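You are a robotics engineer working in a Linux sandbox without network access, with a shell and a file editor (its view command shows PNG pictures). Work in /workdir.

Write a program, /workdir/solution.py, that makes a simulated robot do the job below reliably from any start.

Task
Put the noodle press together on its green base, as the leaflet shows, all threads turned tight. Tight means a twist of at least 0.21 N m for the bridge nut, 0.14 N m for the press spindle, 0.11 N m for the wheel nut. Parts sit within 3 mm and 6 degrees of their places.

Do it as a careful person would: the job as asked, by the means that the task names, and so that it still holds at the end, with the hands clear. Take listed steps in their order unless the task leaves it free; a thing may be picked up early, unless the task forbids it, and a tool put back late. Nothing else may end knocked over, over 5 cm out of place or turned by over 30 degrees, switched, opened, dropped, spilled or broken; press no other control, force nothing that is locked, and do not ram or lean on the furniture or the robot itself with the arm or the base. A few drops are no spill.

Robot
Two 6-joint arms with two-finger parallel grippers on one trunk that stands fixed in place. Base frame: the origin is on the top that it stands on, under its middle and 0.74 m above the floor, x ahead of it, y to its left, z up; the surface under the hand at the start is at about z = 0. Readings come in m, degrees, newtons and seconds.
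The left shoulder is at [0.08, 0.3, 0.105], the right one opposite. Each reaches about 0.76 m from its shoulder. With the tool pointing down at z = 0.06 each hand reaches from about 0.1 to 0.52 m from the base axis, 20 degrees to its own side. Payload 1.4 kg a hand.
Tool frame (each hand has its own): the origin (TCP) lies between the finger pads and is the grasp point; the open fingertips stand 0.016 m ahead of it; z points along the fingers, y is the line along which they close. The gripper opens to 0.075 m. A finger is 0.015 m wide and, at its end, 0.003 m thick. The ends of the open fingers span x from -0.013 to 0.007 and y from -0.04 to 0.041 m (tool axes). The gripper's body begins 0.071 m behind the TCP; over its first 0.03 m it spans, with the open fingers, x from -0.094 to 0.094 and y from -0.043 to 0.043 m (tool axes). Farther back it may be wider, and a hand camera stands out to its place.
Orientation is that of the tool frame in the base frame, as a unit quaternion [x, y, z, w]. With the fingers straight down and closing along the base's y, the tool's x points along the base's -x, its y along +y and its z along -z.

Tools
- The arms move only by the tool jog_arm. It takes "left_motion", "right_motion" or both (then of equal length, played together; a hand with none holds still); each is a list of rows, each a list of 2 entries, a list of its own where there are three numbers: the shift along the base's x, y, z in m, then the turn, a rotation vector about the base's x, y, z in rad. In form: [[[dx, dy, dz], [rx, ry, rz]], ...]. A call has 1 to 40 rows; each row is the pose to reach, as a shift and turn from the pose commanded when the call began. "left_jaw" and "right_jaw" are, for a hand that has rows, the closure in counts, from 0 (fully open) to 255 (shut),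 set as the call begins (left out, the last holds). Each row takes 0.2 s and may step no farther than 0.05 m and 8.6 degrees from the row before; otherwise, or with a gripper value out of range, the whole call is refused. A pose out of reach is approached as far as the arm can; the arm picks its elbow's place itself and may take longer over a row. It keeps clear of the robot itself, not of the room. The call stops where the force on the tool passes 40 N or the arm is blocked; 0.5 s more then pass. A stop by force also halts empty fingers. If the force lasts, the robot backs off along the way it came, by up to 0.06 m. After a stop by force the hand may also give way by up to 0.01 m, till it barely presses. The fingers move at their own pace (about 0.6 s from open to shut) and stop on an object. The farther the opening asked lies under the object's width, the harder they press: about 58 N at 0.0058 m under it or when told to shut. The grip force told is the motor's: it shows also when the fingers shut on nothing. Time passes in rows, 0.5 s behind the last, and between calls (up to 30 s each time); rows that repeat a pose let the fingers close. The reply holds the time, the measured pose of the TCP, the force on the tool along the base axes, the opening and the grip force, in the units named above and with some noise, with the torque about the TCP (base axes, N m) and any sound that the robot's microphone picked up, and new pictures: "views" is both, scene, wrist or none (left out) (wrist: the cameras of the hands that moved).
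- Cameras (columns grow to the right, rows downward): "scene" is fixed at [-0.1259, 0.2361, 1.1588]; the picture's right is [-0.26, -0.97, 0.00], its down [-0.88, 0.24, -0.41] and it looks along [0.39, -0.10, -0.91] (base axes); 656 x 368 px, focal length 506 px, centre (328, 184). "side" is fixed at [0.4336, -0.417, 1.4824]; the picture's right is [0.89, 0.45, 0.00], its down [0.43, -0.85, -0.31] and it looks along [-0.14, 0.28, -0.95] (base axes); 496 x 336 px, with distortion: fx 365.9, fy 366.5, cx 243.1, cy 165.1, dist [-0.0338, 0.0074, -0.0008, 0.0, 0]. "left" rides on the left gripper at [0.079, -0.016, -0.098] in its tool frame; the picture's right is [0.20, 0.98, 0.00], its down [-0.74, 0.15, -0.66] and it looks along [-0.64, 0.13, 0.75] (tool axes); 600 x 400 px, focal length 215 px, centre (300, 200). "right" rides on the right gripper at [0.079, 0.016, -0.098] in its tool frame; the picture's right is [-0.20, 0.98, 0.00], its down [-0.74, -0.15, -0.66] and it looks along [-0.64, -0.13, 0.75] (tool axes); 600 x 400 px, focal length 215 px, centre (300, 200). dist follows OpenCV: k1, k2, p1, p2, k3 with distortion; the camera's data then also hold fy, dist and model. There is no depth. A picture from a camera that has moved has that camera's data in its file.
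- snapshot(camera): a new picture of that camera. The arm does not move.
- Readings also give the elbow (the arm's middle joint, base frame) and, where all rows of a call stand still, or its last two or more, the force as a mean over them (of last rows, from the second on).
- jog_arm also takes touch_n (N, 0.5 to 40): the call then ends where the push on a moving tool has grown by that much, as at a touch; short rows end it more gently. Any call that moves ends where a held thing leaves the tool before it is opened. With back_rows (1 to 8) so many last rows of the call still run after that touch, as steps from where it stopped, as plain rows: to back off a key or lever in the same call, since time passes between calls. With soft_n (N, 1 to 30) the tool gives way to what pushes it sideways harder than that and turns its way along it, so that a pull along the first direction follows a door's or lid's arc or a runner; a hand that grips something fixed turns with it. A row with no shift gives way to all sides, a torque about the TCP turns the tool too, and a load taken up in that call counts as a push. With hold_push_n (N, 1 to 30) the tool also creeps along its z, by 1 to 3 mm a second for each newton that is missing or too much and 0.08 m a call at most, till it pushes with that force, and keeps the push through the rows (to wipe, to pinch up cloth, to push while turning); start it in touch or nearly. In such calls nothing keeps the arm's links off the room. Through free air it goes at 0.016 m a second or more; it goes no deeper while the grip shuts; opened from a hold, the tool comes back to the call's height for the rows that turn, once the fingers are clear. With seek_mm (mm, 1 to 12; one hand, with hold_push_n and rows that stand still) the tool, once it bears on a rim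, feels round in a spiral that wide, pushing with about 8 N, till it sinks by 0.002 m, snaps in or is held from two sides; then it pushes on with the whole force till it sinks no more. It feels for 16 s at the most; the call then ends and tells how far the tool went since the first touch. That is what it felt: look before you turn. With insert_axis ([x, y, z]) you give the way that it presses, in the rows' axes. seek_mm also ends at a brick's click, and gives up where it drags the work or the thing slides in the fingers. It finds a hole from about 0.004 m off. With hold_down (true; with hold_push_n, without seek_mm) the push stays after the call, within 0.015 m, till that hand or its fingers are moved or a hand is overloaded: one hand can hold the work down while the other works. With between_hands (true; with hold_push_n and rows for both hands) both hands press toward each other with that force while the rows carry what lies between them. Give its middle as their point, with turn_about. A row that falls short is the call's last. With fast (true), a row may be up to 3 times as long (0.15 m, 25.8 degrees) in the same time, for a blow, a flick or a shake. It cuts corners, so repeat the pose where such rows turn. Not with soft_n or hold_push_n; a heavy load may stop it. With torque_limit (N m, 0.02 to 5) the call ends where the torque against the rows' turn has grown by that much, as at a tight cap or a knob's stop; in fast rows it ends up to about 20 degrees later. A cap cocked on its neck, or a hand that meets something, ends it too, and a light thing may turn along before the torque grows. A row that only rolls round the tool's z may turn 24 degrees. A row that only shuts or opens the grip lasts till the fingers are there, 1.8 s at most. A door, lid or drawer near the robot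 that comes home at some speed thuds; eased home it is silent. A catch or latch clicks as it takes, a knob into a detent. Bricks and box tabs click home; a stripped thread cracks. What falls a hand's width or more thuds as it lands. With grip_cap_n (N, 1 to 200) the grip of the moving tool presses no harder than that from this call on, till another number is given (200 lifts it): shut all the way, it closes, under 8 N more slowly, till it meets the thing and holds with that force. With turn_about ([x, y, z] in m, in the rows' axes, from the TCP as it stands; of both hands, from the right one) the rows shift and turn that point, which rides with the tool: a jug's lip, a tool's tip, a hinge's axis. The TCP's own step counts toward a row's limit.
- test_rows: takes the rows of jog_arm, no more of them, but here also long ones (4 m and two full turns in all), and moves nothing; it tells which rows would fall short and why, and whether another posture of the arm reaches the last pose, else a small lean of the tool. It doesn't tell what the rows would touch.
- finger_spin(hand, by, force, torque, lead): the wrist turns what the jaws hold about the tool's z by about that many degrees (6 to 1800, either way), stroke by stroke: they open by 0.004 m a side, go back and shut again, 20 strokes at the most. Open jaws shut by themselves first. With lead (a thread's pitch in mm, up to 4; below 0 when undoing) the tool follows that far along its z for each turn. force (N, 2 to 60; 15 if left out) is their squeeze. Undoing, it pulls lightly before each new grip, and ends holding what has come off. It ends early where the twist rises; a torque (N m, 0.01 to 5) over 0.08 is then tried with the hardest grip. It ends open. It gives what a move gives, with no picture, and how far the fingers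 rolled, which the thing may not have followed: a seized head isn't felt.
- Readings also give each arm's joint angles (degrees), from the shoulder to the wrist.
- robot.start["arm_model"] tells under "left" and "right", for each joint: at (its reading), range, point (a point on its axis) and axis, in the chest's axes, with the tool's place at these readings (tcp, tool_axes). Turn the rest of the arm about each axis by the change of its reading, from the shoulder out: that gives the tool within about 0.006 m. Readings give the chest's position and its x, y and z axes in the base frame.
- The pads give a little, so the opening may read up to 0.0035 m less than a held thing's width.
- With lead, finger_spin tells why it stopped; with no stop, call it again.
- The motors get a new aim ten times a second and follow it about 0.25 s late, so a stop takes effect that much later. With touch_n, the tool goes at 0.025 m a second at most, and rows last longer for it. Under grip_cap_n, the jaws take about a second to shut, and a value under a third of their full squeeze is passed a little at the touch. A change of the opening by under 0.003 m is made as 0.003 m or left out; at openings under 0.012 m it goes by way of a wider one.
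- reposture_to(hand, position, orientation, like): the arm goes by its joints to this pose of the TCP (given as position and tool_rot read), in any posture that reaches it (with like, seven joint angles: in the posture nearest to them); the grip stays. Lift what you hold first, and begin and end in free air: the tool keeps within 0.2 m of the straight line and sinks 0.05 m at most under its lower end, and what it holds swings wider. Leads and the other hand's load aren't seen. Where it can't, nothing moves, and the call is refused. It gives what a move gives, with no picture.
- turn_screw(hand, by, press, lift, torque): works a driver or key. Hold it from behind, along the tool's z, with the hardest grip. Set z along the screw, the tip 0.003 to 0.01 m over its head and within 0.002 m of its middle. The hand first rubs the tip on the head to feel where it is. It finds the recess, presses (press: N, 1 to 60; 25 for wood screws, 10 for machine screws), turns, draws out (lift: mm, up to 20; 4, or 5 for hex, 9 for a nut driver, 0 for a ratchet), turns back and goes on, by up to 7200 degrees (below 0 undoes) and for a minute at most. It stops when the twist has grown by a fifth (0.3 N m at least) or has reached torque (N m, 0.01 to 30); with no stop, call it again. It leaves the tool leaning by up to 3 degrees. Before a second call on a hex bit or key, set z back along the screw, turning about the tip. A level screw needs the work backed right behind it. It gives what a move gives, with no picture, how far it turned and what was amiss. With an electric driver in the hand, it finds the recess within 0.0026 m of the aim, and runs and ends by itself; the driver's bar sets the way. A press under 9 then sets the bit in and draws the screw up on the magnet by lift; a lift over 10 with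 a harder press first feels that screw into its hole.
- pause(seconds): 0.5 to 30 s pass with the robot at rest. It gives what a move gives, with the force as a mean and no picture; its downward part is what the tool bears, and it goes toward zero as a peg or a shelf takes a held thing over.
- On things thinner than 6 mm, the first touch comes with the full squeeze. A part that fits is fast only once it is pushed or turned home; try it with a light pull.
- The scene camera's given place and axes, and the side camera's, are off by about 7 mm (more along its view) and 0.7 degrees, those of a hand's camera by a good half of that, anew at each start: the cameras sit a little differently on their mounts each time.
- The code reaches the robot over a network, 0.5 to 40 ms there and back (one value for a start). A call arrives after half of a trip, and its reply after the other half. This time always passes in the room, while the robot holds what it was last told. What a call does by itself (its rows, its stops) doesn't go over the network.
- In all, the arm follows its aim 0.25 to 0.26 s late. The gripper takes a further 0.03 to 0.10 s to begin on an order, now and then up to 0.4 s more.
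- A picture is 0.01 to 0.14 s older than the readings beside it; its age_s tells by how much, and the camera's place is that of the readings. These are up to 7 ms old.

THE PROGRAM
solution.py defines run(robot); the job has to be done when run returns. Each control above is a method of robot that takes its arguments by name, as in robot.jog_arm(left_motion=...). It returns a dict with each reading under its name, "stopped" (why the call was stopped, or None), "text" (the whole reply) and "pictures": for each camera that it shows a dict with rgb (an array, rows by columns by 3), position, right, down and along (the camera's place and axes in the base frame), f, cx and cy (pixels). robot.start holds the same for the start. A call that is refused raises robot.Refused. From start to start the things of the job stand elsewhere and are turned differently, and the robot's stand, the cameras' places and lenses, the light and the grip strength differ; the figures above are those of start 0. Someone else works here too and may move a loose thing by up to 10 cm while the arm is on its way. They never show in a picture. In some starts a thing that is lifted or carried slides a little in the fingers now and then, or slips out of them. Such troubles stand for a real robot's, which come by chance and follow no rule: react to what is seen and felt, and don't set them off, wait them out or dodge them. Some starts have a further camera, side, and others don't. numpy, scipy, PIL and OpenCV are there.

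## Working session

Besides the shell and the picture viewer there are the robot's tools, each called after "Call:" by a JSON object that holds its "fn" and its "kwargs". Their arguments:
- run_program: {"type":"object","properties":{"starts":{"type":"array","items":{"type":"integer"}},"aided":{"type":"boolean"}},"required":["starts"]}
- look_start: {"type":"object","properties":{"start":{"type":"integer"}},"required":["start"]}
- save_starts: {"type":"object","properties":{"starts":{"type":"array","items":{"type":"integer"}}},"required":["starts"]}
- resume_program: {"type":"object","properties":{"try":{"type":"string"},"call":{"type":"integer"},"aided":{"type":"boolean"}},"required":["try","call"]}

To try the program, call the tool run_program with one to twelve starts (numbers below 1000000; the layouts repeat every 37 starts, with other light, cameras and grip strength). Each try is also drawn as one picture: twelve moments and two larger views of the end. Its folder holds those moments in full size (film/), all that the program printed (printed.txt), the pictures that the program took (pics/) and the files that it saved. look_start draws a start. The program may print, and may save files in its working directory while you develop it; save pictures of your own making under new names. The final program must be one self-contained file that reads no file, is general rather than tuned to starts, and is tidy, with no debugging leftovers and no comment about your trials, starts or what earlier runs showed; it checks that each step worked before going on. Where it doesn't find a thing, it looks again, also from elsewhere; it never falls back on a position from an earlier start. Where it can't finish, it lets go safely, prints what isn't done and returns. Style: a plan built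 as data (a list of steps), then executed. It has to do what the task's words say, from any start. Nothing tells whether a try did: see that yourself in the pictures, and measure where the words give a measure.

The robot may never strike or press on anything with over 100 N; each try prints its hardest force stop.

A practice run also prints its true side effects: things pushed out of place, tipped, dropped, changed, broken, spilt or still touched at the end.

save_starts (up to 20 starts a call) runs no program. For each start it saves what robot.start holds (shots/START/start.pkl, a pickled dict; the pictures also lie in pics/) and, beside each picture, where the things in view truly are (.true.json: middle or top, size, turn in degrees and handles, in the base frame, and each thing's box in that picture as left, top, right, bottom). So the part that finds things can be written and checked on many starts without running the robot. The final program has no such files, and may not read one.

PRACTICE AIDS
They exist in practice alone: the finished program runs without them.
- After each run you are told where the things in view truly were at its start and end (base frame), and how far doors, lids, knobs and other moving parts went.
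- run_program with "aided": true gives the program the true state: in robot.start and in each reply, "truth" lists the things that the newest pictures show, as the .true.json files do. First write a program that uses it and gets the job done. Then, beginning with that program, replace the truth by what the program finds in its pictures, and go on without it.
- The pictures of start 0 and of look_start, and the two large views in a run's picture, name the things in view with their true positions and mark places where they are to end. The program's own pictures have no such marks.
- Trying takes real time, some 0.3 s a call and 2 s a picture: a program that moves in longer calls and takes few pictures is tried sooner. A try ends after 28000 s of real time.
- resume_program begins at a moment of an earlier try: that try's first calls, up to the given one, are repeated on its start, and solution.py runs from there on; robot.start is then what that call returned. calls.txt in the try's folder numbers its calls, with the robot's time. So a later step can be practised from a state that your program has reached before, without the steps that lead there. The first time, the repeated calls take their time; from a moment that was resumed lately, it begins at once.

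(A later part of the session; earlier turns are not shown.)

```bash
cd /workdir; cat src/40_find.py
```

```text
# ---------------------------------------------------------------- finding things

Sighting = namedtuple("Sighting", "view kind pixel point pose overlap")
STOCK = {"base": 1, "barrel yoke": 1, "press bridge": 1, "hand wheel": 1, "dough barrel": 1, "noodle die": 1,
         "wooden plunger": 1, "wooden block": 1, "tall pillar": 2, "short pillar": 2, "wheel nut": 1,
         "bridge nut": 2, "thrust pad": 1, "noodle sieve": 1, "drip pan": 1, "press spindle": 1}
LYING = {"press spindle"}
TUMBLING = {"short pillar", "tall pillar", "noodle die", "dough barrel", "wooden plunger", "thrust pad", "bridge nut", "wheel nut"}
# Openings that tell one end of a thing from the other: their radius, and whether they are in its top.
MARKS = {"wooden plunger": (0.0105, True), "bridge nut": (0.004, False), "wheel nut": (0.0035, False)}


def paints_of(kind):
    return frozenset(piece.colour for piece in SHAPES[kind]) - UNPAINTED


def piece_corners(piece):
    angles = np.arange(16) * np.pi / 8
    rim = (np.array([(1, 1), (1, -1), (-1, 1), (-1, -1)]) * piece.half if piece.half
           else piece.radius * np.c_[np.cos(angles), np.sin(angles)]) + [piece.x, 0]
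    return np.vstack([np.c_[rim, np.full(len(rim), height)] for height in (piece.low, piece.high)])


@lru_cache(None)
def corners_of(kind):
    """Points that span a thing's painted pieces."""
    return np.vstack([piece_corners(piece) for piece in SHAPES[kind] if piece.colour in paints_of(kind)])


def blobs(view, paints):
    """Convex outlines of the patches of some colours that the view shows whole."""
    smooth = cv2.GaussianBlur(view.rgb, (0, 0), 0.7)
    mask = ((sum(likeness(colour, smooth) for colour in paints) > 0.5) & (view.open > 1.5)).astype(np.uint8)
    mask = cv2.morphologyEx(mask, cv2.MORPH_CLOSE, np.ones((3, 3), np.uint8))
    outlines = []
    for contour in cv2.findContours(mask, cv2.RETR_EXTERNAL, cv2.CHAIN_APPROX_NONE)[0]:
        if cv2.contourArea(contour) > 12 and view.is_open(contour[:, 0], 2.9).mean() > 0.85:
            outlines.append(cv2.convexHull(np.float32(contour + [[0.5, -0.4], [-0.4, 0.5], [1.4, 0.5], [0.5, 1.4]]).reshape(-1, 2)))
    return outlines


def centroid(outline):
    moments = cv2.moments(outline)
    return np.array([moments["m10"], moments["m01"]]) / max(moments["m00"], 1e-9)


def on_plane(camera, rays, height):
    """Where rays (camera's frame) meet a level plane."""
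    rays = rays @ np.swapaxes(camera[..., :3, :3], -1, -2)
    eye = camera[..., None, :3, 3]
    return eye + rays * ((height - eye[..., 2]) / np.minimum(rays[..., 2], -1e-3))[..., None]


@lru_cache(None)
def attitudes(kind):
    """The ways to rest on the table, centred on the origin: upright and on the side."""
    piece = max(SHAPES[kind], key=lambda piece: piece.half[1] if piece.half else piece.radius)
    heights = np.array([height_of(kind) / 2, piece.half[1] if piece.half else piece.radius])
    return shift(z=heights) @ turn(0, np.array([0, 90]) * DEG) @ shift(z=-heights[0])


def explain(view, camera, outline, kind):
    """The sighting that takes a patch for a thing which stands on the table, if it can be there."""
    corners, pixel = corners_of(kind), centroid(outline)
    height = corners[:, 2].max() / 2
    spot = on_plane(camera, view.rays(pixel[None]), height)[0]
    if length(spot[:2] - [0.35, 0]) > 0.9 or length(spot - camera[:3, 3]) > 3 * camera[2, 3]:
        return None
    pose = shift(*spot[:2])
    if has_heading(kind, pose):
        _, sides, angle = cv2.minAreaRect(np.float32(on_plane(camera, view.rays(outline[:, 0]), height)[:, :2]))
        pose = pose @ turn(2, (angle + 90 * (sides[0] < sides[1])) * DEG)
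    for _ in range(2):
        drawn = cv2.convexHull(np.float32(view.project(carry(inverse(camera) @ pose, corners))))
        pose[:3, 3] += spot - on_plane(camera, view.rays(centroid(drawn)[None]), height)[0]
    shared = cv2.intersectConvexConvex(outline, drawn)[0]
    overlap = shared / (cv2.contourArea(outline) + cv2.contourArea(drawn) - shared)
    return Sighting(view, kind, pixel, carry(inverse(pose), spot[None])[0], pose, overlap)


def sightings(world, view, kinds, least_overlap):
    """Every way to explain one of the view's patches as a thing standing on the table."""
    camera = world.camera_at(view)[0]
    found = [explain(view, camera, outline, kind) for paints in dict.fromkeys(filter(None, map(paints_of, kinds)))
             for outline, kind in product(blobs(view, paints), kinds) if paints_of(kind) == paints]
    return [sighting for sighting in found if sighting and sighting.overlap > least_overlap]


def guess_wrist(world, hand, own, others):
    """Sets an arm's errors to the wrist offsets under which the sightings agree best."""
    offsets = np.mgrid[-10:10.1:1.0, -7:7.1:1.0, -10.5:10.6:1.5].reshape(3, -1).T * DEG
    doubt = arm_doubt(hand)
    errors = offsets @ np.linalg.solve(doubt[3:6, 3:6], doubt[3:6])
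    cameras = {view: true_links(hand, view.stances[hand].q, errors)[-1] @ world.mount(hand)
               for view in {sighting.view for sighting in own}}
    spots = [on_plane(cameras[s.view], s.view.rays(s.pixel[None]), s.point[2])[:, 0] for s in own]
    spots += [carry(s.pose, s.point[None]) for s in others]
    score = -0.1 * ((offsets / ARM_SPREAD[3:6]) ** 2).sum(1)
    for (i, first), (j, second) in product(enumerate(own), enumerate(own + others)):
        if i < j and first.kind == second.kind and first.view is not second.view:
            score += first.overlap * second.overlap / (1 + (length(spots[i] - spots[j]) / 0.015) ** 2)
    world.belief.mean[world.belief.index["arm", hand]] = errors[score.argmax()]


def agreeing_groups(found, radius):
    """Groups of sightings of one thing, the best first; a patch counts only once."""
    groups = []
    while found:
        spots, kinds = np.array([s.pose[:2, 3] for s in found]), np.array([s.kind for s in found])
        closeness = np.maximum(1 - (length(spots[:, None] - spots) / radius) ** 2, 0) * (kinds[:, None] == kinds)
        best = closeness[np.argmax(closeness @ np.array([s.overlap for s in found]) ** 4)]
        groups.append([s for s, close in zip(found, best) if close > 0])
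        used = {(s.view, tuple(s.pixel)) for s in groups[-1]}
        found = [s for s in found if (s.view, tuple(s.pixel)) not in used]
    return groups


def missing(world, kind):
    return sum(thing.kind == kind for thing in world.things) < STOCK[kind]


def has_room(world, kind, pose, but=None):
    return all(piece_distance(piece, middle_of(kind, inverse(world.pose(thing)) @ pose)) > 0.008
               and not (piece.bore and length((world.pose(thing) - pose)[:3, 3]) < 0.02)
               for thing in world.present if thing is not but for piece in SHAPES[thing.kind])


def has_heading(kind, pose):
    return SHAPES[kind][0].half or abs(pose[2, 2]) < 0.5


def resting_spread(kind, pose, millimetres, degrees):
    return spread_of([millimetres, millimetres, 0.05], [0.03, 0.03, degrees if has_heading(kind, pose) else 0.03])


def map_table(world, views):
    """Calibrates the arms and finds the coloured things, all from a round of views."""
    for hand in SIDE:
        world.fit_mount([view for view in views if view.camera == hand])
    start = world.belief.mean.copy()
    found = {view: sightings(world, view, STOCK, 0.55) for view in views}
    trusted = set(world.mounts) - set(SIDE)
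    for hand in 2 * sorted(SIDE, key=lambda hand: -sum(len(found[view]) for view in views if view.camera == hand)):
        guess_wrist(world, hand, [s for view in views if view.camera == hand for s in found[view]],
                    [s for view in views if view.camera in trusted - {hand} for s in found[view]])
        found.update({view: sightings(world, view, STOCK, 0.62) for view in views if view.camera == hand})
        trusted.add(hand)
    matches = []
    groups = agreeing_groups([s for view in views for s in found[view]], 0.03)
    for group in sorted(groups, key=lambda group: colour_of(group[0].kind) != "green"):
        kind = group[0].kind
        if len(group) >= 3 and missing(world, kind) and has_room(world, kind, group[0].pose):
            pose = max(group, key=lambda s: s.overlap).pose
            thing = world.add(kind, pose, resting_spread(kind, pose, 30, 4))
            matches += [Match(s.view, thing, np.tile(s.point, (2, 1)), np.eye(2), s.pixel, np.full(2, 0.04)) for s in group]
    prior = world.prior()
    prior[0][:len(start)] = start
    world.adjust(prior, matches, 5.0)
    world.fit(views, prior=prior)


def backward(pose):
    """The base's frame, turned so that its x points to the back of the table."""
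    return pose @ turn(2, np.pi / 2 * np.sign(pose[0, 1]))


def find_leaflet(world, views, base):
    """The leaflet leans behind the base; it is where the views show dense print."""
    behind = backward(world.pose(base))
    back, aside, yaw = np.mgrid[0.15:0.31:0.008, -0.16:0.161:0.01, -16:16.1:2].reshape(3, -1)
    poses = behind @ shift(back, aside, 0.004) @ turn(2, yaw * DEG) @ turn(1, -60 * DEG)
    face = [(up, side, 0) for up in (0.03, 0.1, 0.17, 0.24) for side in (-0.185, -0.09, 0, 0.09, 0.185)]
    frame = [(-0.02, side, 0) for _, side, _ in face[:5]] + [(up, side, 0) for up, _, _ in face[::5] for side in (-0.23, 0.23)]
    score = 0.0
    for view in views:
        grey = view.rgb.mean(2)
        ink = cv2.morphologyEx(grey, cv2.MORPH_BLACKHAT, np.ones((7, 7), np.uint8)) > 0.2
        ink = cv2.morphologyEx(np.float32(ink), cv2.MORPH_CLOSE, np.ones((15, 15), np.uint8))
        pixels = view.project(carry(inverse(world.camera_at(view)[0]) @ poses, np.array(face + frame)))
        shown = view.is_open(pixels)
        score = score + ((sample(cv2.GaussianBlur(ink, (0, 0), 3), pixels) - 0.3) * shown) @ np.r_[np.ones(len(face)), -np.ones(len(frame))]
    return world.add("leaflet", poses[score.argmax()], spread_of(1, 1))


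GRID = 2 * MM
TABLE = np.array([(-0.02, -0.9), (0.9, 0.9)])


def floor_height(world, spots):
    """How high what lies at these spots (x, y) rests: on the table or on the base's plate."""
    plate, base = SHAPES["base"][0], world.pose(world.the("base"))
    return plate.high * (np.abs((spots - base[:2, 3]) @ base[:2, :2]) < plate.half).all(-1)


def unexplained(world, view, camera, kind):
    """Pixels that may show a lost thing: not the gripper or a known thing nor, for bare steel, anything colourful."""
    rgb, painted = cv2.blur(view.rgb, (5, 5)), bool(paints_of(kind))
    taken = np.uint8((rgb.min(2) < 0.72 * rgb.max(2)) & (not painted) | (view.open < 2))
    for thing in world.present:
        for piece in SHAPES[thing.kind]:
            corners = carry(inverse(camera) @ world.thing_at(thing, view.stances)[0], piece_corners(piece))
            if (corners[:, 2] > 0.02).any() and not (painted and piece is SHAPES["base"][0]):
                cv2.fillConvexPoly(taken, cv2.convexHull(np.int32(view.project(corners[corners[:, 2] > 0.02]))), 1)
    return np.float32(1 - cv2.dilate(taken, np.ones((3, 3) if painted else (7, 7), np.uint8)))


def telltale(colour, view, pixels):
    """What gives a material away at a grid of pixels: bright ridges, edges or its paint.

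    An edge is a complex number whose angle is twice that of its normal.
    """
    if colour == "rim":
        raised = cv2.morphologyEx(cv2.GaussianBlur(view.rgb.mean(2), (0, 0), 0.6), cv2.MORPH_TOPHAT, np.ones((5, 5), np.uint8))
        return sample(raised**2 / (raised**2 + 0.05**2), pixels)
    if colour == "steel":
        slopes = np.gradient(cv2.GaussianBlur(sample(view.rgb.mean(2), pixels), (0, 0), 0.6))
        slope = slopes[0] + 1j * slopes[1]
        return slope**2 / (np.abs(slope) ** 2 + 0.04**2)
    return likeness(colour, sample(cv2.GaussianBlur(view.rgb, (0, 0), 0.7), pixels))


def level_map(world, views, spots, kind):
    """What gives a kind of thing away, averaged over the views on a grid of spots."""
    total, weights = 0.0, 1.0
    for view in views:
        camera = world.camera_at(view)[0]
        seen = carry(inverse(camera), spots)
        pixels = view.project(seen)
        coarse = spots[::4, ::4]
        hidden = balls_hide(world.robot_balls(view), camera[:3, 3], coarse.reshape(-1, 3)).reshape(coarse.shape[:2])
        weight = (sample(unexplained(world, view, camera, kind), pixels) * cv2.resize(np.float32(~hidden), spots.shape[1::-1])
                  * (seen[..., 2] > 0.02) * (view.focal[0] / 200) * camera[2, 3] ** 2 / length(seen) ** 3)
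        total, weights = total + weight * telltale(colour_of(kind), view, pixels), weights + weight
    return total / weights


def template(kind, pose, height):
    """The pattern that a thing with this pose leaves on a level map at that height."""
    x, y = np.mgrid[-36:37, -36:37] * GRID
    if colour_of(kind) == "rim":
        off = (np.hypot(x, y) - (SHAPES[kind][0].radius + SHAPES[kind][0].bore) / 2) / (2.5 * MM)
        ring = (1 - off**2) * np.exp(-off**2 / 2)
        return ring / ring.clip(0).sum()
    local = carry(inverse(pose), np.dstack([x, y, 0 * x + height]))
    away = np.min([piece_distance(piece, local) for piece in SHAPES[kind]], 0)
    inside = ramp(away, GRID / 2, -GRID / 2)
    if colour_of(kind) == "steel":
        slopes = np.gradient(cv2.GaussianBlur(inside, (0, 0), 0.8))
        edge = (slopes[0] + 1j * slopes[1]) ** 2
        return (edge - gaussian_filter(edge, 8)) / np.abs(edge).sum()
    border = (away < 0.008 + min(height, SHAPES[kind][0].radius) / 2) - inside
    return gaussian_filter(inside / inside.sum() - 0.6 * border / border.sum(), 0.3 * SHAPES[kind][0].radius / GRID)


def likely_poses(world, views, kind, attitude, middle, reach, count):
    """The likeliest poses of a thing that rests in this attitude within reach of a place."""
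    low, high = np.maximum(middle - reach, TABLE[0]), np.minimum(middle + reach, TABLE[1])
    x, y = np.mgrid[low[0]:high[0]:GRID, low[1]:high[1]:GRID]
    z, height = floor_height(world, np.dstack([x, y])), middle_of(kind, attitude)[2] * (2 if colour_of(kind) == "rim" else 1)
    levels = (0.4, 1.6) if paints_of(kind) and not has_heading(kind, attitude) else [1]
    field = sum(level_map(world, views, np.dstack([x, y, z + level * height]), kind) for level in levels)
    poses = turn(2, np.arange(24 if has_heading(kind, attitude) else 1) * 15 * DEG) @ attitude
    scores = np.array([sum(cv2.filter2D(np.float32(part(field)), -1, part(pattern).copy()) for part in (np.real, np.imag))
                       for pattern in (template(kind, pose, height) for pose in poses)])
    squat = has_heading(kind, attitude) and 1.2 * height < height_of(kind) < 2.5 * height
    best, guesses = scores.max(0), []
    for _ in range(count):
        cell = np.unravel_index(best.argmax(), best.shape)
        pose = poses[scores[:, cell[0], cell[1]].argmax()]
        guesses += [shift(x[cell], y[cell], z[cell]) @ turn(2, yaw * DEG) @ pose for yaw in range(0, 180, 45 if squat else 180)]
        best[np.hypot(x - x[cell], y - y[cell]) < 0.04] = -np.inf
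    return guesses


def align_spokes(world, views, wheel):
    """Turns the wheel's frame so that a spoke lies along its x."""
    angles, wave = np.arange(120) * 3 * DEG, 0
    ring = np.c_[np.cos(angles), np.sin(angles), 0 * angles + 0.25] * 26 * MM
    for view in views:
        seen = carry(inverse(world.camera_at(view)[0]) @ world.thing_at(wheel, view.stances)[0], ring)
        pixels = view.project(seen)
        red = likeness("red", sample(view.rgb, pixels[None]))[0]
        wave += ((red - 0.4) * view.is_open(pixels) * np.exp(6j * angles) / length(seen) ** 2).sum()
    wheel.anchor = wheel.anchor @ turn(2, np.angle(wave) / 6)


def end_for_end(kind, pose):
    """The pose of a thing that takes the same room the other way round."""
    piece = max(SHAPES[kind], key=lambda piece: piece.radius)
    return pose @ shift(z=piece.low + piece.high if kind in LYING else height_of(kind)) @ turn(1, np.pi)


def mark_vote(world, view, thing):
    """How strongly a view speaks for (above 0) or against the thing's opening being at the end where it is believed."""
    (radius, on_top), top = MARKS[thing.kind], height_of(thing.kind)
    seen = inverse(world.camera_at(view)[0]) @ world.pose(thing)
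    eye = inverse(seen)[:3, 3]
    sees_top, angles = eye[2] > top / 2, np.arange(24) * 15 * DEG
    end = sees_top * top * UP
    rings = np.array([radius - 0.002, radius + 0.002])[:, None, None] * np.c_[np.cos(angles), np.sin(angles), 0 * angles]
    pixels = view.project(carry(seen, (end + rings).reshape(-1, 3))).reshape(2, -1, 2)
    shown = view.is_open(pixels).all(0)
    if shown.mean() < 0.6:
        return 0.0
    inner, outer = sample(cv2.GaussianBlur(view.rgb.mean(2), (0, 0), 0.8), pixels[:, shown])
    contrast = (np.abs(outer - inner) / (outer + 0.05)).mean()
    weight = ramp(abs(unit(eye - end)[2]), 0.35, 0.8) / length(eye - end) ** 2
    return np.clip(np.log(contrast / 0.12), -1, 1) * (weight if sees_top == on_top else -weight)


def settle_attitude(world, views, thing):
    """Tells from close views whether a round thing is propped up on something, and which end of it is which."""
    kind, pose = thing.kind, world.pose(thing)
    if len(SHAPES[kind]) > 1:
        world.try_poses(views, thing, [pose, end_for_end(kind, pose)], spread_of([2, 2, 1], [1.5, 1.5, 4]), 0)
    support = world.supports(world.fit(views, [thing])).get(thing, 1)
    world.try_poses(views, thing, [world.pose(thing)], spread_of(5, 8), support + 0.12)
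    if kind in MARKS and sum(mark_vote(world, view, thing) for view in views) < 0:
        world.put(thing, end_for_end(kind, world.pose(thing)), resting_spread(kind, pose, 1.5, 2))


NEARBY, ANYWHERE = 0.14, 2.0


def least_support(kind):
    """The support from which a thing counts as found; bare steel shows poorly against the table."""
    return 0.35 if colour_of(kind) == "steel" else 0.5


def locate(world, views, thing, reach, to_beat, tumbled=False, ruled_out=(), hunches=()):
    """Seeks a thing in the views, within reach of where it was; tells whether it is found."""
    kind, last = thing.kind, middle_of(thing.kind, world.pose(thing))[:2]
    search = partial(likely_poses, world, views, kind, middle=last.clip(*TABLE), reach=reach + 0.06)
    groups = agreeing_groups([s for view in views for s in sightings(world, view, [kind], 0.55)], 0.02)
    guesses = [max(group, key=lambda s: s.overlap).pose for group in groups]
    if not paints_of(kind):
        guesses = search(attitudes(kind)[int(kind in LYING)], count=12)
    elif tumbled and kind in TUMBLING:
        guesses = guesses[:6] + [pose for attitude in attitudes(kind) for pose in search(attitude, count=2 if hunches else 4)]
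    guesses = [pose for pose in [*guesses, *hunches]
               if length(middle_of(kind, pose)[:2] - last) < reach and has_room(world, kind, pose, thing)
               and all(length(middle_of(kind, pose) - place) > 0.025 for place in ruled_out)][:26 if tumbled else 12]
    doubt = max(2.5, 0.15 * bounding_ball(kind)[1] / MM * (tumbled and kind in TUMBLING))
    if not world.try_poses(views, thing, guesses, spread_of([doubt, doubt, 0.05], [0.03, 0.03, 5]), to_beat):
        return False
    thing.lost = False
    return True


def follow_base(world, near_views, overviews):
    """Seeks the base anew, and moves with it all that is fitted; tells how far its ends have gone."""
    base, fitted = world.the("base"), [thing for thing in world.present if thing.fitted]
    was, views = world.pose(base), near_views + overviews
    for thing in fitted:
        thing.lost = True
    guesses = [was] + [s.pose for view in views for s in sightings(world, view, ["base"], 0.45)]
    guesses = [pose @ turn(2, np.pi * (pose[:, 0] @ was[:, 0] < 0)) for pose in guesses if length((pose - was)[:3, 3]) < NEARBY]
    support = world.supports(world.fit(views, [base])).get(base, 0)
    shifted = world.try_poses(views, base, guesses, resting_spread("base", was, 12, 4), max(support + 0.15, 0.4))
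    for thing in fitted:
        thing.lost = False
        if shifted:
            world.put(thing, world.pose(base) @ inverse(was) @ world.pose(thing), spread_of(1, 0.5), base)
    return length(carry(world.pose(base), corners_of("base")) - carry(was, corners_of("base"))).max()
```

```bash
cd /workdir; cat src/50_motion.py; cat dev/refind.py
```

```text
# ---------------------------------------------------------------- free space and ways through it

class Trouble(Exception):
    """Something did not go as planned."""


class BadGrip(Trouble):
    """The thing has to be held differently."""


class NoWay(Trouble):
    """An arm is hemmed in."""


AMPLE = 0.04
RANDOM = np.random.default_rng(0)


@lru_cache(None)
def body_balls(kind):
    """Points all through a thing, as balls without size."""
    points = []
    for piece in SHAPES[kind]:
        if piece.half:
            section = list(product(*(np.linspace(-half, half, int(half / 0.008) + 2) for half in piece.half)))
        else:
            section = [radius * np.array([np.cos(angle), np.sin(angle)]) for radius in np.arange(piece.radius, 0, -0.018)
                       for angle in np.linspace(0, 2 * np.pi, int(radius / 0.003) + 5, endpoint=False)]
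        heights = np.linspace(piece.low, piece.high, int((piece.high - piece.low) / 0.02) + 2)
        points += [(*spot, height, 0) for spot in section for height in heights]
    return np.array(points)


def gaps_between(balls, others):
    """Distances between the surfaces of each ball and each other ball."""
    first, second = balls[..., :3], np.swapaxes(others[..., :3], -1, -2)
    square = (first**2).sum(-1, keepdims=True) - 2 * first @ second + (second**2).sum(-2, keepdims=True)
    return np.sqrt(np.maximum(square, 0)) - balls[..., 3:] - others[..., None, :, 3]


class Space:
    """The room that one arm has, with its jaws at some opening and perhaps a load (kind, pose in the tool)."""

    def __init__(self, world, hand, opening, load=None, without=(), other_q=None):
        self.hand, self.error, other = hand, world.belief["arm", hand], OTHER[hand]
        self.carried = hand_balls(hand, opening)
        self.fingers = slice(len(self.carried) - 2 * len(FINGER_BALLS), len(self.carried))
        if load:
            self.carried = np.vstack([self.carried, place_balls(load[1], body_balls(load[0]))])
        things = [(thing.kind, world.pose(thing)) for thing in world.things if thing.holder != hand and thing not in without]
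        self.obstacles = [(SHAPES[kind], inverse(pose)) for kind, pose in things]
        self.bounds = np.float32([place_balls(pose, np.r_[bounding_ball(kind)][None])[0] for kind, pose in things])
        links = true_links(other, world.stances[other].q if other_q is None else other_q, world.belief["arm", other])
        moving = np.concatenate([arm_balls(links), place_balls(links[-1], HAND_HULL)], -2).reshape(-1, 4)
        self.robot = np.float32(np.vstack([MAST_BALLS, foot_balls(hand), foot_balls(other), moving]))

    def joints(self, poses):
        return true_joints(self.hand, poses, self.error)

    def room(self, q):
        """For rows of joint angles, the least distance to anything (AMPLE at most)."""
        if len(q) > 400:
            return np.concatenate([self.room(q[i:i + 400]) for i in range(0, len(q), 400)])
        links = true_links(self.hand, q, self.error)
        arm, carried = np.float32(arm_balls(links)), np.float32(place_balls(links[-1], self.carried))
        balls = np.concatenate([carried, arm[:, 3:]], 1).reshape(-1, 4)
        gaps = np.minimum(balls[:, 2] - balls[:, 3], gaps_between(balls, self.robot).min(-1))
        for (pieces, into), near in zip(self.obstacles, gaps_between(self.bounds, balls) < AMPLE):
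            if near.any():
                local = carry(into, balls[near, :3])
                gaps[near] = np.min([gaps[near]] + [piece_distance(piece, local) - balls[near, 3] for piece in pieces], 0)
        gaps = gaps.reshape(len(q), len(self.carried) + arm.shape[1] - 3) - 3 * MM
        gaps[:, self.fingers] += 7 * MM
        own = gaps_between(carried[:, ::2], arm[:, :11]).min((1, 2))
        wrist_out = carry(inverse(links[0]), links[4][:, None, :3, 3])[:, 0, 0] - 0.05
        return np.min([gaps.min(1), own, wrist_out], 0).clip(None, AMPLE)

    def ease(self, poses):
        """For tool poses: 1 where they are comfortable, 0 or less where they can't be taken."""
        q = self.joints(poses.reshape(-1, 4, 4))
        ease = np.minimum((joint_leeway(q) - 2.5 * DEG) / (6 * DEG), ramp(q[:, 2], 27 * DEG, 50 * DEG))
        ease[ease > 0] = np.minimum(ease[ease > 0], (self.room(q[ease > 0]) - 2 * MM) / (4 * MM))
        return ease.reshape(poses.shape[:-2])

    def way(self, start, goal):
        """Postures between which the arm can move straight in its joints."""
        ends = np.array([start, goal])
        rooms = self.room(ends)
        for margin, tries in ((0.025, 120), (0.014, 400), (0.007, 1200)):

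            def reach(first, last):
                q = np.linspace(first, last, int(joint_travel(last - first) / margin) + 2)
                wanted = np.minimum(margin, (rooms - 1.5 * MM + 0.15 * joint_travel(q[:, None] - ends)).min(1))
                for i in range(0, len(q), 16):
                    blocked = np.flatnonzero(self.room(q[i:i + 16]) < wanted[i:i + 16])
                    if len(blocked):
                        return q[max(i + blocked[0] - 2, 0)]
                return last

            way = connect(start, goal, reach, tries)
            if way:
                return shorten(way, reach)
        raise NoWay("there is no free way for the arm")


def joint_travel(change):
    """About how far any point of the arm moves for a change of its joints."""
    return length(change * [0.5, 0.5, 0.45, 0.27, 0.2, 0.14])


def connect(start, goal, reach, tries):
    """Grows a tree of postures from either end till they meet."""
    if reach(start, goal) is goal:
        return [start, goal]
    trees = [[start]], [[goal]]

    def grow(tree, target):
        branch = tree[joint_travel(np.array([branch[-1] for branch in tree]) - target).argmin()]
        end = reach(branch[-1], target)
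        if joint_travel(end - branch[-1]) > 0:
            tree.append(branch + [end])
        return end

    for attempt in range(tries):
        own, other = trees[attempt % 2], trees[1 - attempt % 2]
        upward = np.array([0, -0.5, -0.3, 0, 0, 0]) + RANDOM.normal(size=6) * [0.4, 0.3, 0.3, 0.4, 0.4, 0.6]
        target = own[RANDOM.integers(len(own))][-1] + RANDOM.uniform(0.1, 1) * upward
        end = grow(own, np.clip(target, JOINT_LOW + 4 * DEG, JOINT_HIGH - 4 * DEG))
        if own[-1][-1] is end and grow(other, end) is end:
            return trees[0][-1] + trees[1][-1][-2::-1]
    return None


def shorten(way, reach):
    for _ in range(2 if len(way) > 2 else 0):
        rest = [q for first, last in zip(way, way[1:]) for q in np.linspace(first, last, 4)[1:]]
        way = way[:1]
        while rest:
            farthest = next((i for i in range(len(rest) - 1, 0, -1) if reach(way[-1], rest[i]) is rest[i]), 0)
            way, rest = way + [rest[farthest]], rest[farthest + 1:]
    return way


# ---------------------------------------------------------------- moving an arm

def paced(hand, q, speed):
    """Rows along a finely given path that start and end gently."""
    poses = tool_pose(hand, q)
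    steps = step_between(poses[:-1], poses[1:])
    rows = np.max([length(steps[:, :3]) / 0.045, length(steps[:, 3:]) / (8 * DEG),
                   np.abs(np.diff(q, axis=0)).max(1) / (12 * DEG)], 0) / speed
    done = np.r_[0, np.cumsum(rows + 1e-9)]
    shares = np.r_[0.3, 0.7, np.ones(int(done[-1])), 0.6, 0.25] if done[-1] > 0.4 else np.ones(1)
    return np.array([np.interp(np.cumsum(shares) / shares.sum() * done[-1], done, joint) for joint in q.T]).T


class Arm:
    """Moves one arm in true coordinates.  Its aim is the posture it would have if nothing held it back."""

    def __init__(self, robot, world, hand):
        self.robot, self.world, self.hand = robot, world, hand
        self.aim, self.reply, self.held, self.hold = self.q, robot.start, None, None

    @property
    def q(self):
        return self.world.stances[self.hand].q

    @property
    def opening(self):
        return self.world.stances[self.hand].opening

    @property
    def pose(self):
        return self.world.tool(self.hand)

    @property
    def aimed_pose(self):
        return self.world.arm_at(self.hand, self.aim + self.world.belief[self.world.stances[self.hand]])[0]

    def joints(self, poses):
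        belief = self.world.belief
        return true_joints(self.hand, poses, belief["arm", self.hand]) - belief[self.world.stances[self.hand]]

    def space(self, without=()):
        load = self.held and (self.held.kind, self.world.local(self.held))
        return Space(self.world, self.hand, self.opening, load, without)

    def strain(self, q, push):
        """How far beyond each posture the soft joints must aim for the tool to push down with that force."""
        slopes = [(tool_pose(self.hand, q + step) - tool_pose(self.hand, q))[:, 2, 3] for step in np.eye(6) * 1e-4]
        return -push * 1e4 * np.transpose(slopes) / JOINT_STIFFNESS

    def follow(self, q, pressing=False, push=0.0, opening=None, **options):
        """Runs through postures, one a row; tells whether it came to their end."""
        if opening is not None:
            options[self.hand + "_jaw"] = int(np.clip(round(255 * (1 - opening / FULL_OPENING)), 0, 255))
        q = q + self.strain(q, push) if push else q
        while len(q):
            rows = step_between(tool_pose(self.hand, self.aim), tool_pose(self.hand, q[:40]))
            count = np.r_[length(rows[:, 3:]) > 140 * DEG, True].argmax()
            options[self.hand + "_motion"] = rows[:count].reshape(-1, 2, 3).tolist()
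            self.reply = self.robot.jog_arm(**options)
            self.world.note(self.reply)
            whole = not self.reply["stopped"] and "out of reach" not in self.reply["text"]
            self.aim, q = q[count - 1] if whole and (pressing or count < len(q)) else self.q, q[count:]
            if self.held and (self.opening < 0.25 * self.hold.width or "left the tool" in self.reply["text"]):
                self.world.lose(self.held)
                self.held, self.aim = None, self.q
                raise Trouble("it slipped out of the fingers")
            if not whole:
                return False
        return True

    def glide(self, pose, speed=0.6, **options):
        """Moves the tool in a straight line."""
        start = self.aimed_pose
        q = self.joints(nudged(start, np.linspace(0, 1, 30)[:, None] * step_between(start, pose)))
        return self.follow(paced(self.hand, q, speed), **options)

    def nudge(self, step):
        """Shifts and turns the aim of a tool that may be touching something."""
        return self.glide(nudged(self.aimed_pose, step), 0.35, pressing=True)

    def ease_off(self):
        """Takes back a downward push of unknown size."""
        start = self.pose[2, 3]
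        for _ in range(8):
            if self.read("force")[2] < 2 or self.pose[2, 3] > start + 0.002:
                return
            self.glide(shift(z=0.006) @ self.pose)

    def travel(self, goal, **options):
        """Moves to a posture round whatever is in the way."""
        way = self.space().way(self.aim, goal)
        rows = [paced(self.hand, np.linspace(first, last, 40), 0.8 if self.held else 1.0) for first, last in zip(way, way[1:])]
        if not self.follow(np.vstack(rows), **options):
            raise Trouble("the arm was stopped on its way")

    def settle(self, pose, within=0.7 * MM, tries=4):
        """Makes up for the joints' friction till the tool is at the pose; tells how far off it stays."""
        for _ in range(tries):
            miss = step_between(self.pose, pose)
            if length(miss[:3] * [1, 1, 0.6]) < within and length(miss[3:]) < max(0.7 * DEG, 5 * within):
                break
            self.glide(pose)
        return length((self.pose - pose)[:3, 3])

    def stay(self, rows=1, **options):
        return self.follow(np.tile(self.aim, (rows, 1)), **{"pressing": True, **options})

    def relax(self, push=0.0):
        """Takes the aim back to where the arm is, but for a downward push."""
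        self.follow(paced(self.hand, np.linspace(self.aim, self.q, 8), 0.9), push=push, pressing=True)

    def release(self):
        """Stops pressing, then opens the jaws."""
        self.relax()
        if self.held:
            self.world.hand_over(self.held, None, spread_of(1, 1))
        self.held = None
        self.stay(opening=self.hold.opening, pressing=False)

    def read(self, name):
        return np.array(self.reply[f"{self.hand}_{name}"])
# refind.py run.start ... : replays the recorded searches with the present locate
import sys; sys.path.insert(0,'/workdir/dev')
from harness import *
import glob,json,re
def cases(d):
    L=readlog(d);N=[l.strip() for l in open(f'/workdir/runs/{d}/notes.txt') if 'stops so far' not in l]
    files=sorted({int(f.split('/')[-1].split('_')[0]) for f in glob.glob(f'/workdir/runs/{d}/pics/*.png')})[1:]
    P=[(n,name,k,r) for n,name,k,r in L if name=='snapshot' or k.get('views')];assert len(P)>=len(files),(len(P),len(files))
    out=[]
    for i,l in enumerate(N):
        if l.endswith(' FIND'):
            a=int(l.split()[0]);b=a
            for m in N[i+1:]:
                if m.split()[0].isdigit(): b=int(m.split()[0])
                if 'FOUND' in m or 'TROUBLE' in m: break
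            if 'nowhere' in m: b=next(p[0] for p in P if p[0]>b and p[1]=='snapshot')+1
            out.append((d,a,[(f,)+p for f,p in zip(files,P) if a<p[0]<=b],m[:70]))
    return out
def getview(w,d,f,name,k,r):
    if name!='snapshot': w.note(r)
    g=glob.glob(f'/workdir/runs/{d}/pics/{f:03d}_*.png')[0];p=json.load(open(g[:-3]+'json'));p['rgb']=cv2.imread(g)[...,::-1].copy()
    return w.view(g[:-4].split('_')[-1],p)
def one(c):
    d,a,P,old=c;j=undump(f'/workdir/runs/{d}/state{a:04d}.pkl');w=j.world;t=j.wanted;w.kept=[];kind=t.kind;j.robot=None
    if kind not in TUMBLING or not P: return
    T={(tuple(x['centre']),x['tilt']) for p in P for x in p[4].get('truth',[]) if x['name']==kind};txt='';t0=time.time();last=middle_of(kind,w.pose(t))
    def rep(tag,ok):
        m=middle_of(kind,w.pose(t));e=min(T,key=lambda x:length(m-x[0]),default=None)
        return ' | %s %s'%(tag,'-' if not ok else 's%.2f t%.0f '%(w.supports(w.fit(w.kept,[t])).get(t,0),np.degrees(np.arccos(w.pose(t)[2,2].clip(-1,1))))+('e%.0f/%.0f'%(length(m-e[0])*1000,e[1]) if e else str(m.round(2))))
    big=any(p[2]=='snapshot' for p in P);k=max(i for i,p in enumerate(P) if p[2]=='snapshot')+1 if big else len(P)-2
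    for i,(f,n,name,kw,r) in enumerate(P):
        if i==k: w.kept=[]
        v=getview(w,d,f,name,kw,r);w.kept.append(v)
        if i<min(2,k):
            if t.lost: j.study([v]);txt+=rep('v%d'%i,locate(w,w.kept,t,2*NEARBY,.6,True))
        elif i==k-1 and t.lost: w.fit(w.kept[2:]);txt+=rep('all',locate(w,w.kept,t,ANYWHERE,.5,True))
        elif i>=k: j.study([v]);t.lost=True;txt+=rep('i',locate(w,w.kept,t,.06,.4,True,hunches=[w.pose(t)]))
    return '%s %d %s d%.0f %s%s %.0fs  [%s]'%(d[9:],a,kind,length((last-middle_of(kind,w.pose(t)))[:2])*1000,'BIG' if big else '',txt,time.time()-t0,'ok' if 'FOUND' in old else old[8:30]+str([x for x in T]))
if __name__=='__main__':
    from multiprocessing import Pool
    C=[c for a in sys.argv[1:] for c in cases(a.split(':')[0].replace('.','_start')) if ':' not in a or c[1]==int(a.split(':')[1])]
    with Pool(2) as p:
        for r in p.imap(one,C):
            if r: print(r,flush=True)
```

```bash
cd /workdir/dev; export OMP_NUM_THREADS=1; grep -n "^7[5-9][0-9]\|^80[0-9]" ../runs/028_start10/notes.txt | cut -c1-220 | head -40; timeout 500 python refind.py 028.10:762; grep -n "BALLS\|def hand_balls" -A3 ../src/20_shapes.py | head -70
```

```text
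264:750 look l sup 0.91 base -1.00 [-0.2 -0.4  0.1 -0.1  0.1  0. ] 
265:752 look l sup 1.00 base 0.65 [ 0.1  0.4 -0.3  0.   0.  -0. ]  OTHERS [('press spindle', [0.2, -6.3])]
266:760 look l sup 0.96 base 0.72 [-0.6  1.   0.3 -0.5 -0.3  0.7] 
267:760 STATE picked 22.9 t=1465
268:762 !! heard: thud
269:762 DROPPED from [0.46 0.02 0.16]
270:762 FIND
271:762 STATE find t=1468
272:764 look l sup -1.00 base 0.75 [-0. -0.  0.  0. -0. -0.]  OTHERS [('wooden block', [42.3, 29.6])]
273:767 look r sup -1.00 base 0.76 [-0. -0. -0. -0.  0.  0.] 
274:804 look r sup 0.25 base 0.76 [ 0.  0. -0.  0.  0.  0.] 
275:807 look r sup -1.00 base 0.67 [-0. -0. -0.  0.  0.  0.] 
277:807 FIND
278:807 STATE find t=1568
279:809 look r sup -1.00 base 0.75 [ 0.  0. -0.  0.  0.  0.] 
10 762 short pillar d82 BIG | v0 - | v1 - | all s0.76 t90 e1/90 | i - | i - 13s  [what was found is some[((0.23, -0.54, 0.028), 0), ((0.443, -0.038, 0.011), 90)]]
189:LINK_BALLS = {
190-    1: ball_row((0, 0, 40), (0, 0, 264), (42, 52), 6),
191-    2: np.vstack([ball_row((20, 0, 50), (245, 0, 60), (42, 40), 7)]),
192-    3: np.vstack([ball_row((35, 0, 35), (74, 0, 70), 38, 3), ball_row((74, 0, 35), (74, 0, 0), 36, 2)]),
--
194:PALM_BALLS = np.vstack([ball_row((-44, 0, -135), (-44, 0, -108), 36, 2), ball_row((-85, -32, -62), (-85, 32, -62), 10, 4)]
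195-                       + [ball_row((x, -30, -84), (x, 30, -84), 15, 4) for x in (-80, -57, -33, -10)])
196:CAMERA_BALLS = np.vstack([ball_row((-10, -6, -125), (70, -16, -108), 8, 8), [[0.084, -0.017, -0.104, 0.017]]])
197:FINGER_BALLS = np.vstack([ball_row((4, 2, 11), (4, 3, -16), (4, 4.5), 5), ball_row((-5, 2, 9), (-21, 3, -14), (4, 5), 5),
198-                          ball_row((1, 6, -27), (-3, 11, -60), (7, 13), 4),
199-                          ball_row((-28, 6, -26), (-56, 11, -62), (7, 12), 4),
200-                          ball_row((-9, 3, -13), (-28, 11, -60), (5, 13), 4)])
--
202:MAST_BALLS = np.vstack([ball_row((0, 0, 15), (0, 0, 70), (55, 45), 2), ball_row((0, 0, 120), (-40, 0, 600), (45, 110), 7)])
203-
204-
205:def hand_balls(hand, opening):
206-    """The gripper and its camera as balls in the tool's frame; the fingers come last."""
207:    finger = FINGER_BALLS + [0, opening / 2, 0, 0]
208:    return np.vstack([PALM_BALLS, CAMERA_BALLS * [1, SIDE[hand], 1, 1], finger, finger * [1, -1, 1, 1]])
209-
210-
211-def place_balls(pose, balls):
--
217:    return np.concatenate([place_balls(links[i], balls) for i, balls in LINK_BALLS.items()], -2)
218-
219-
220-def foot_balls(hand):
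```

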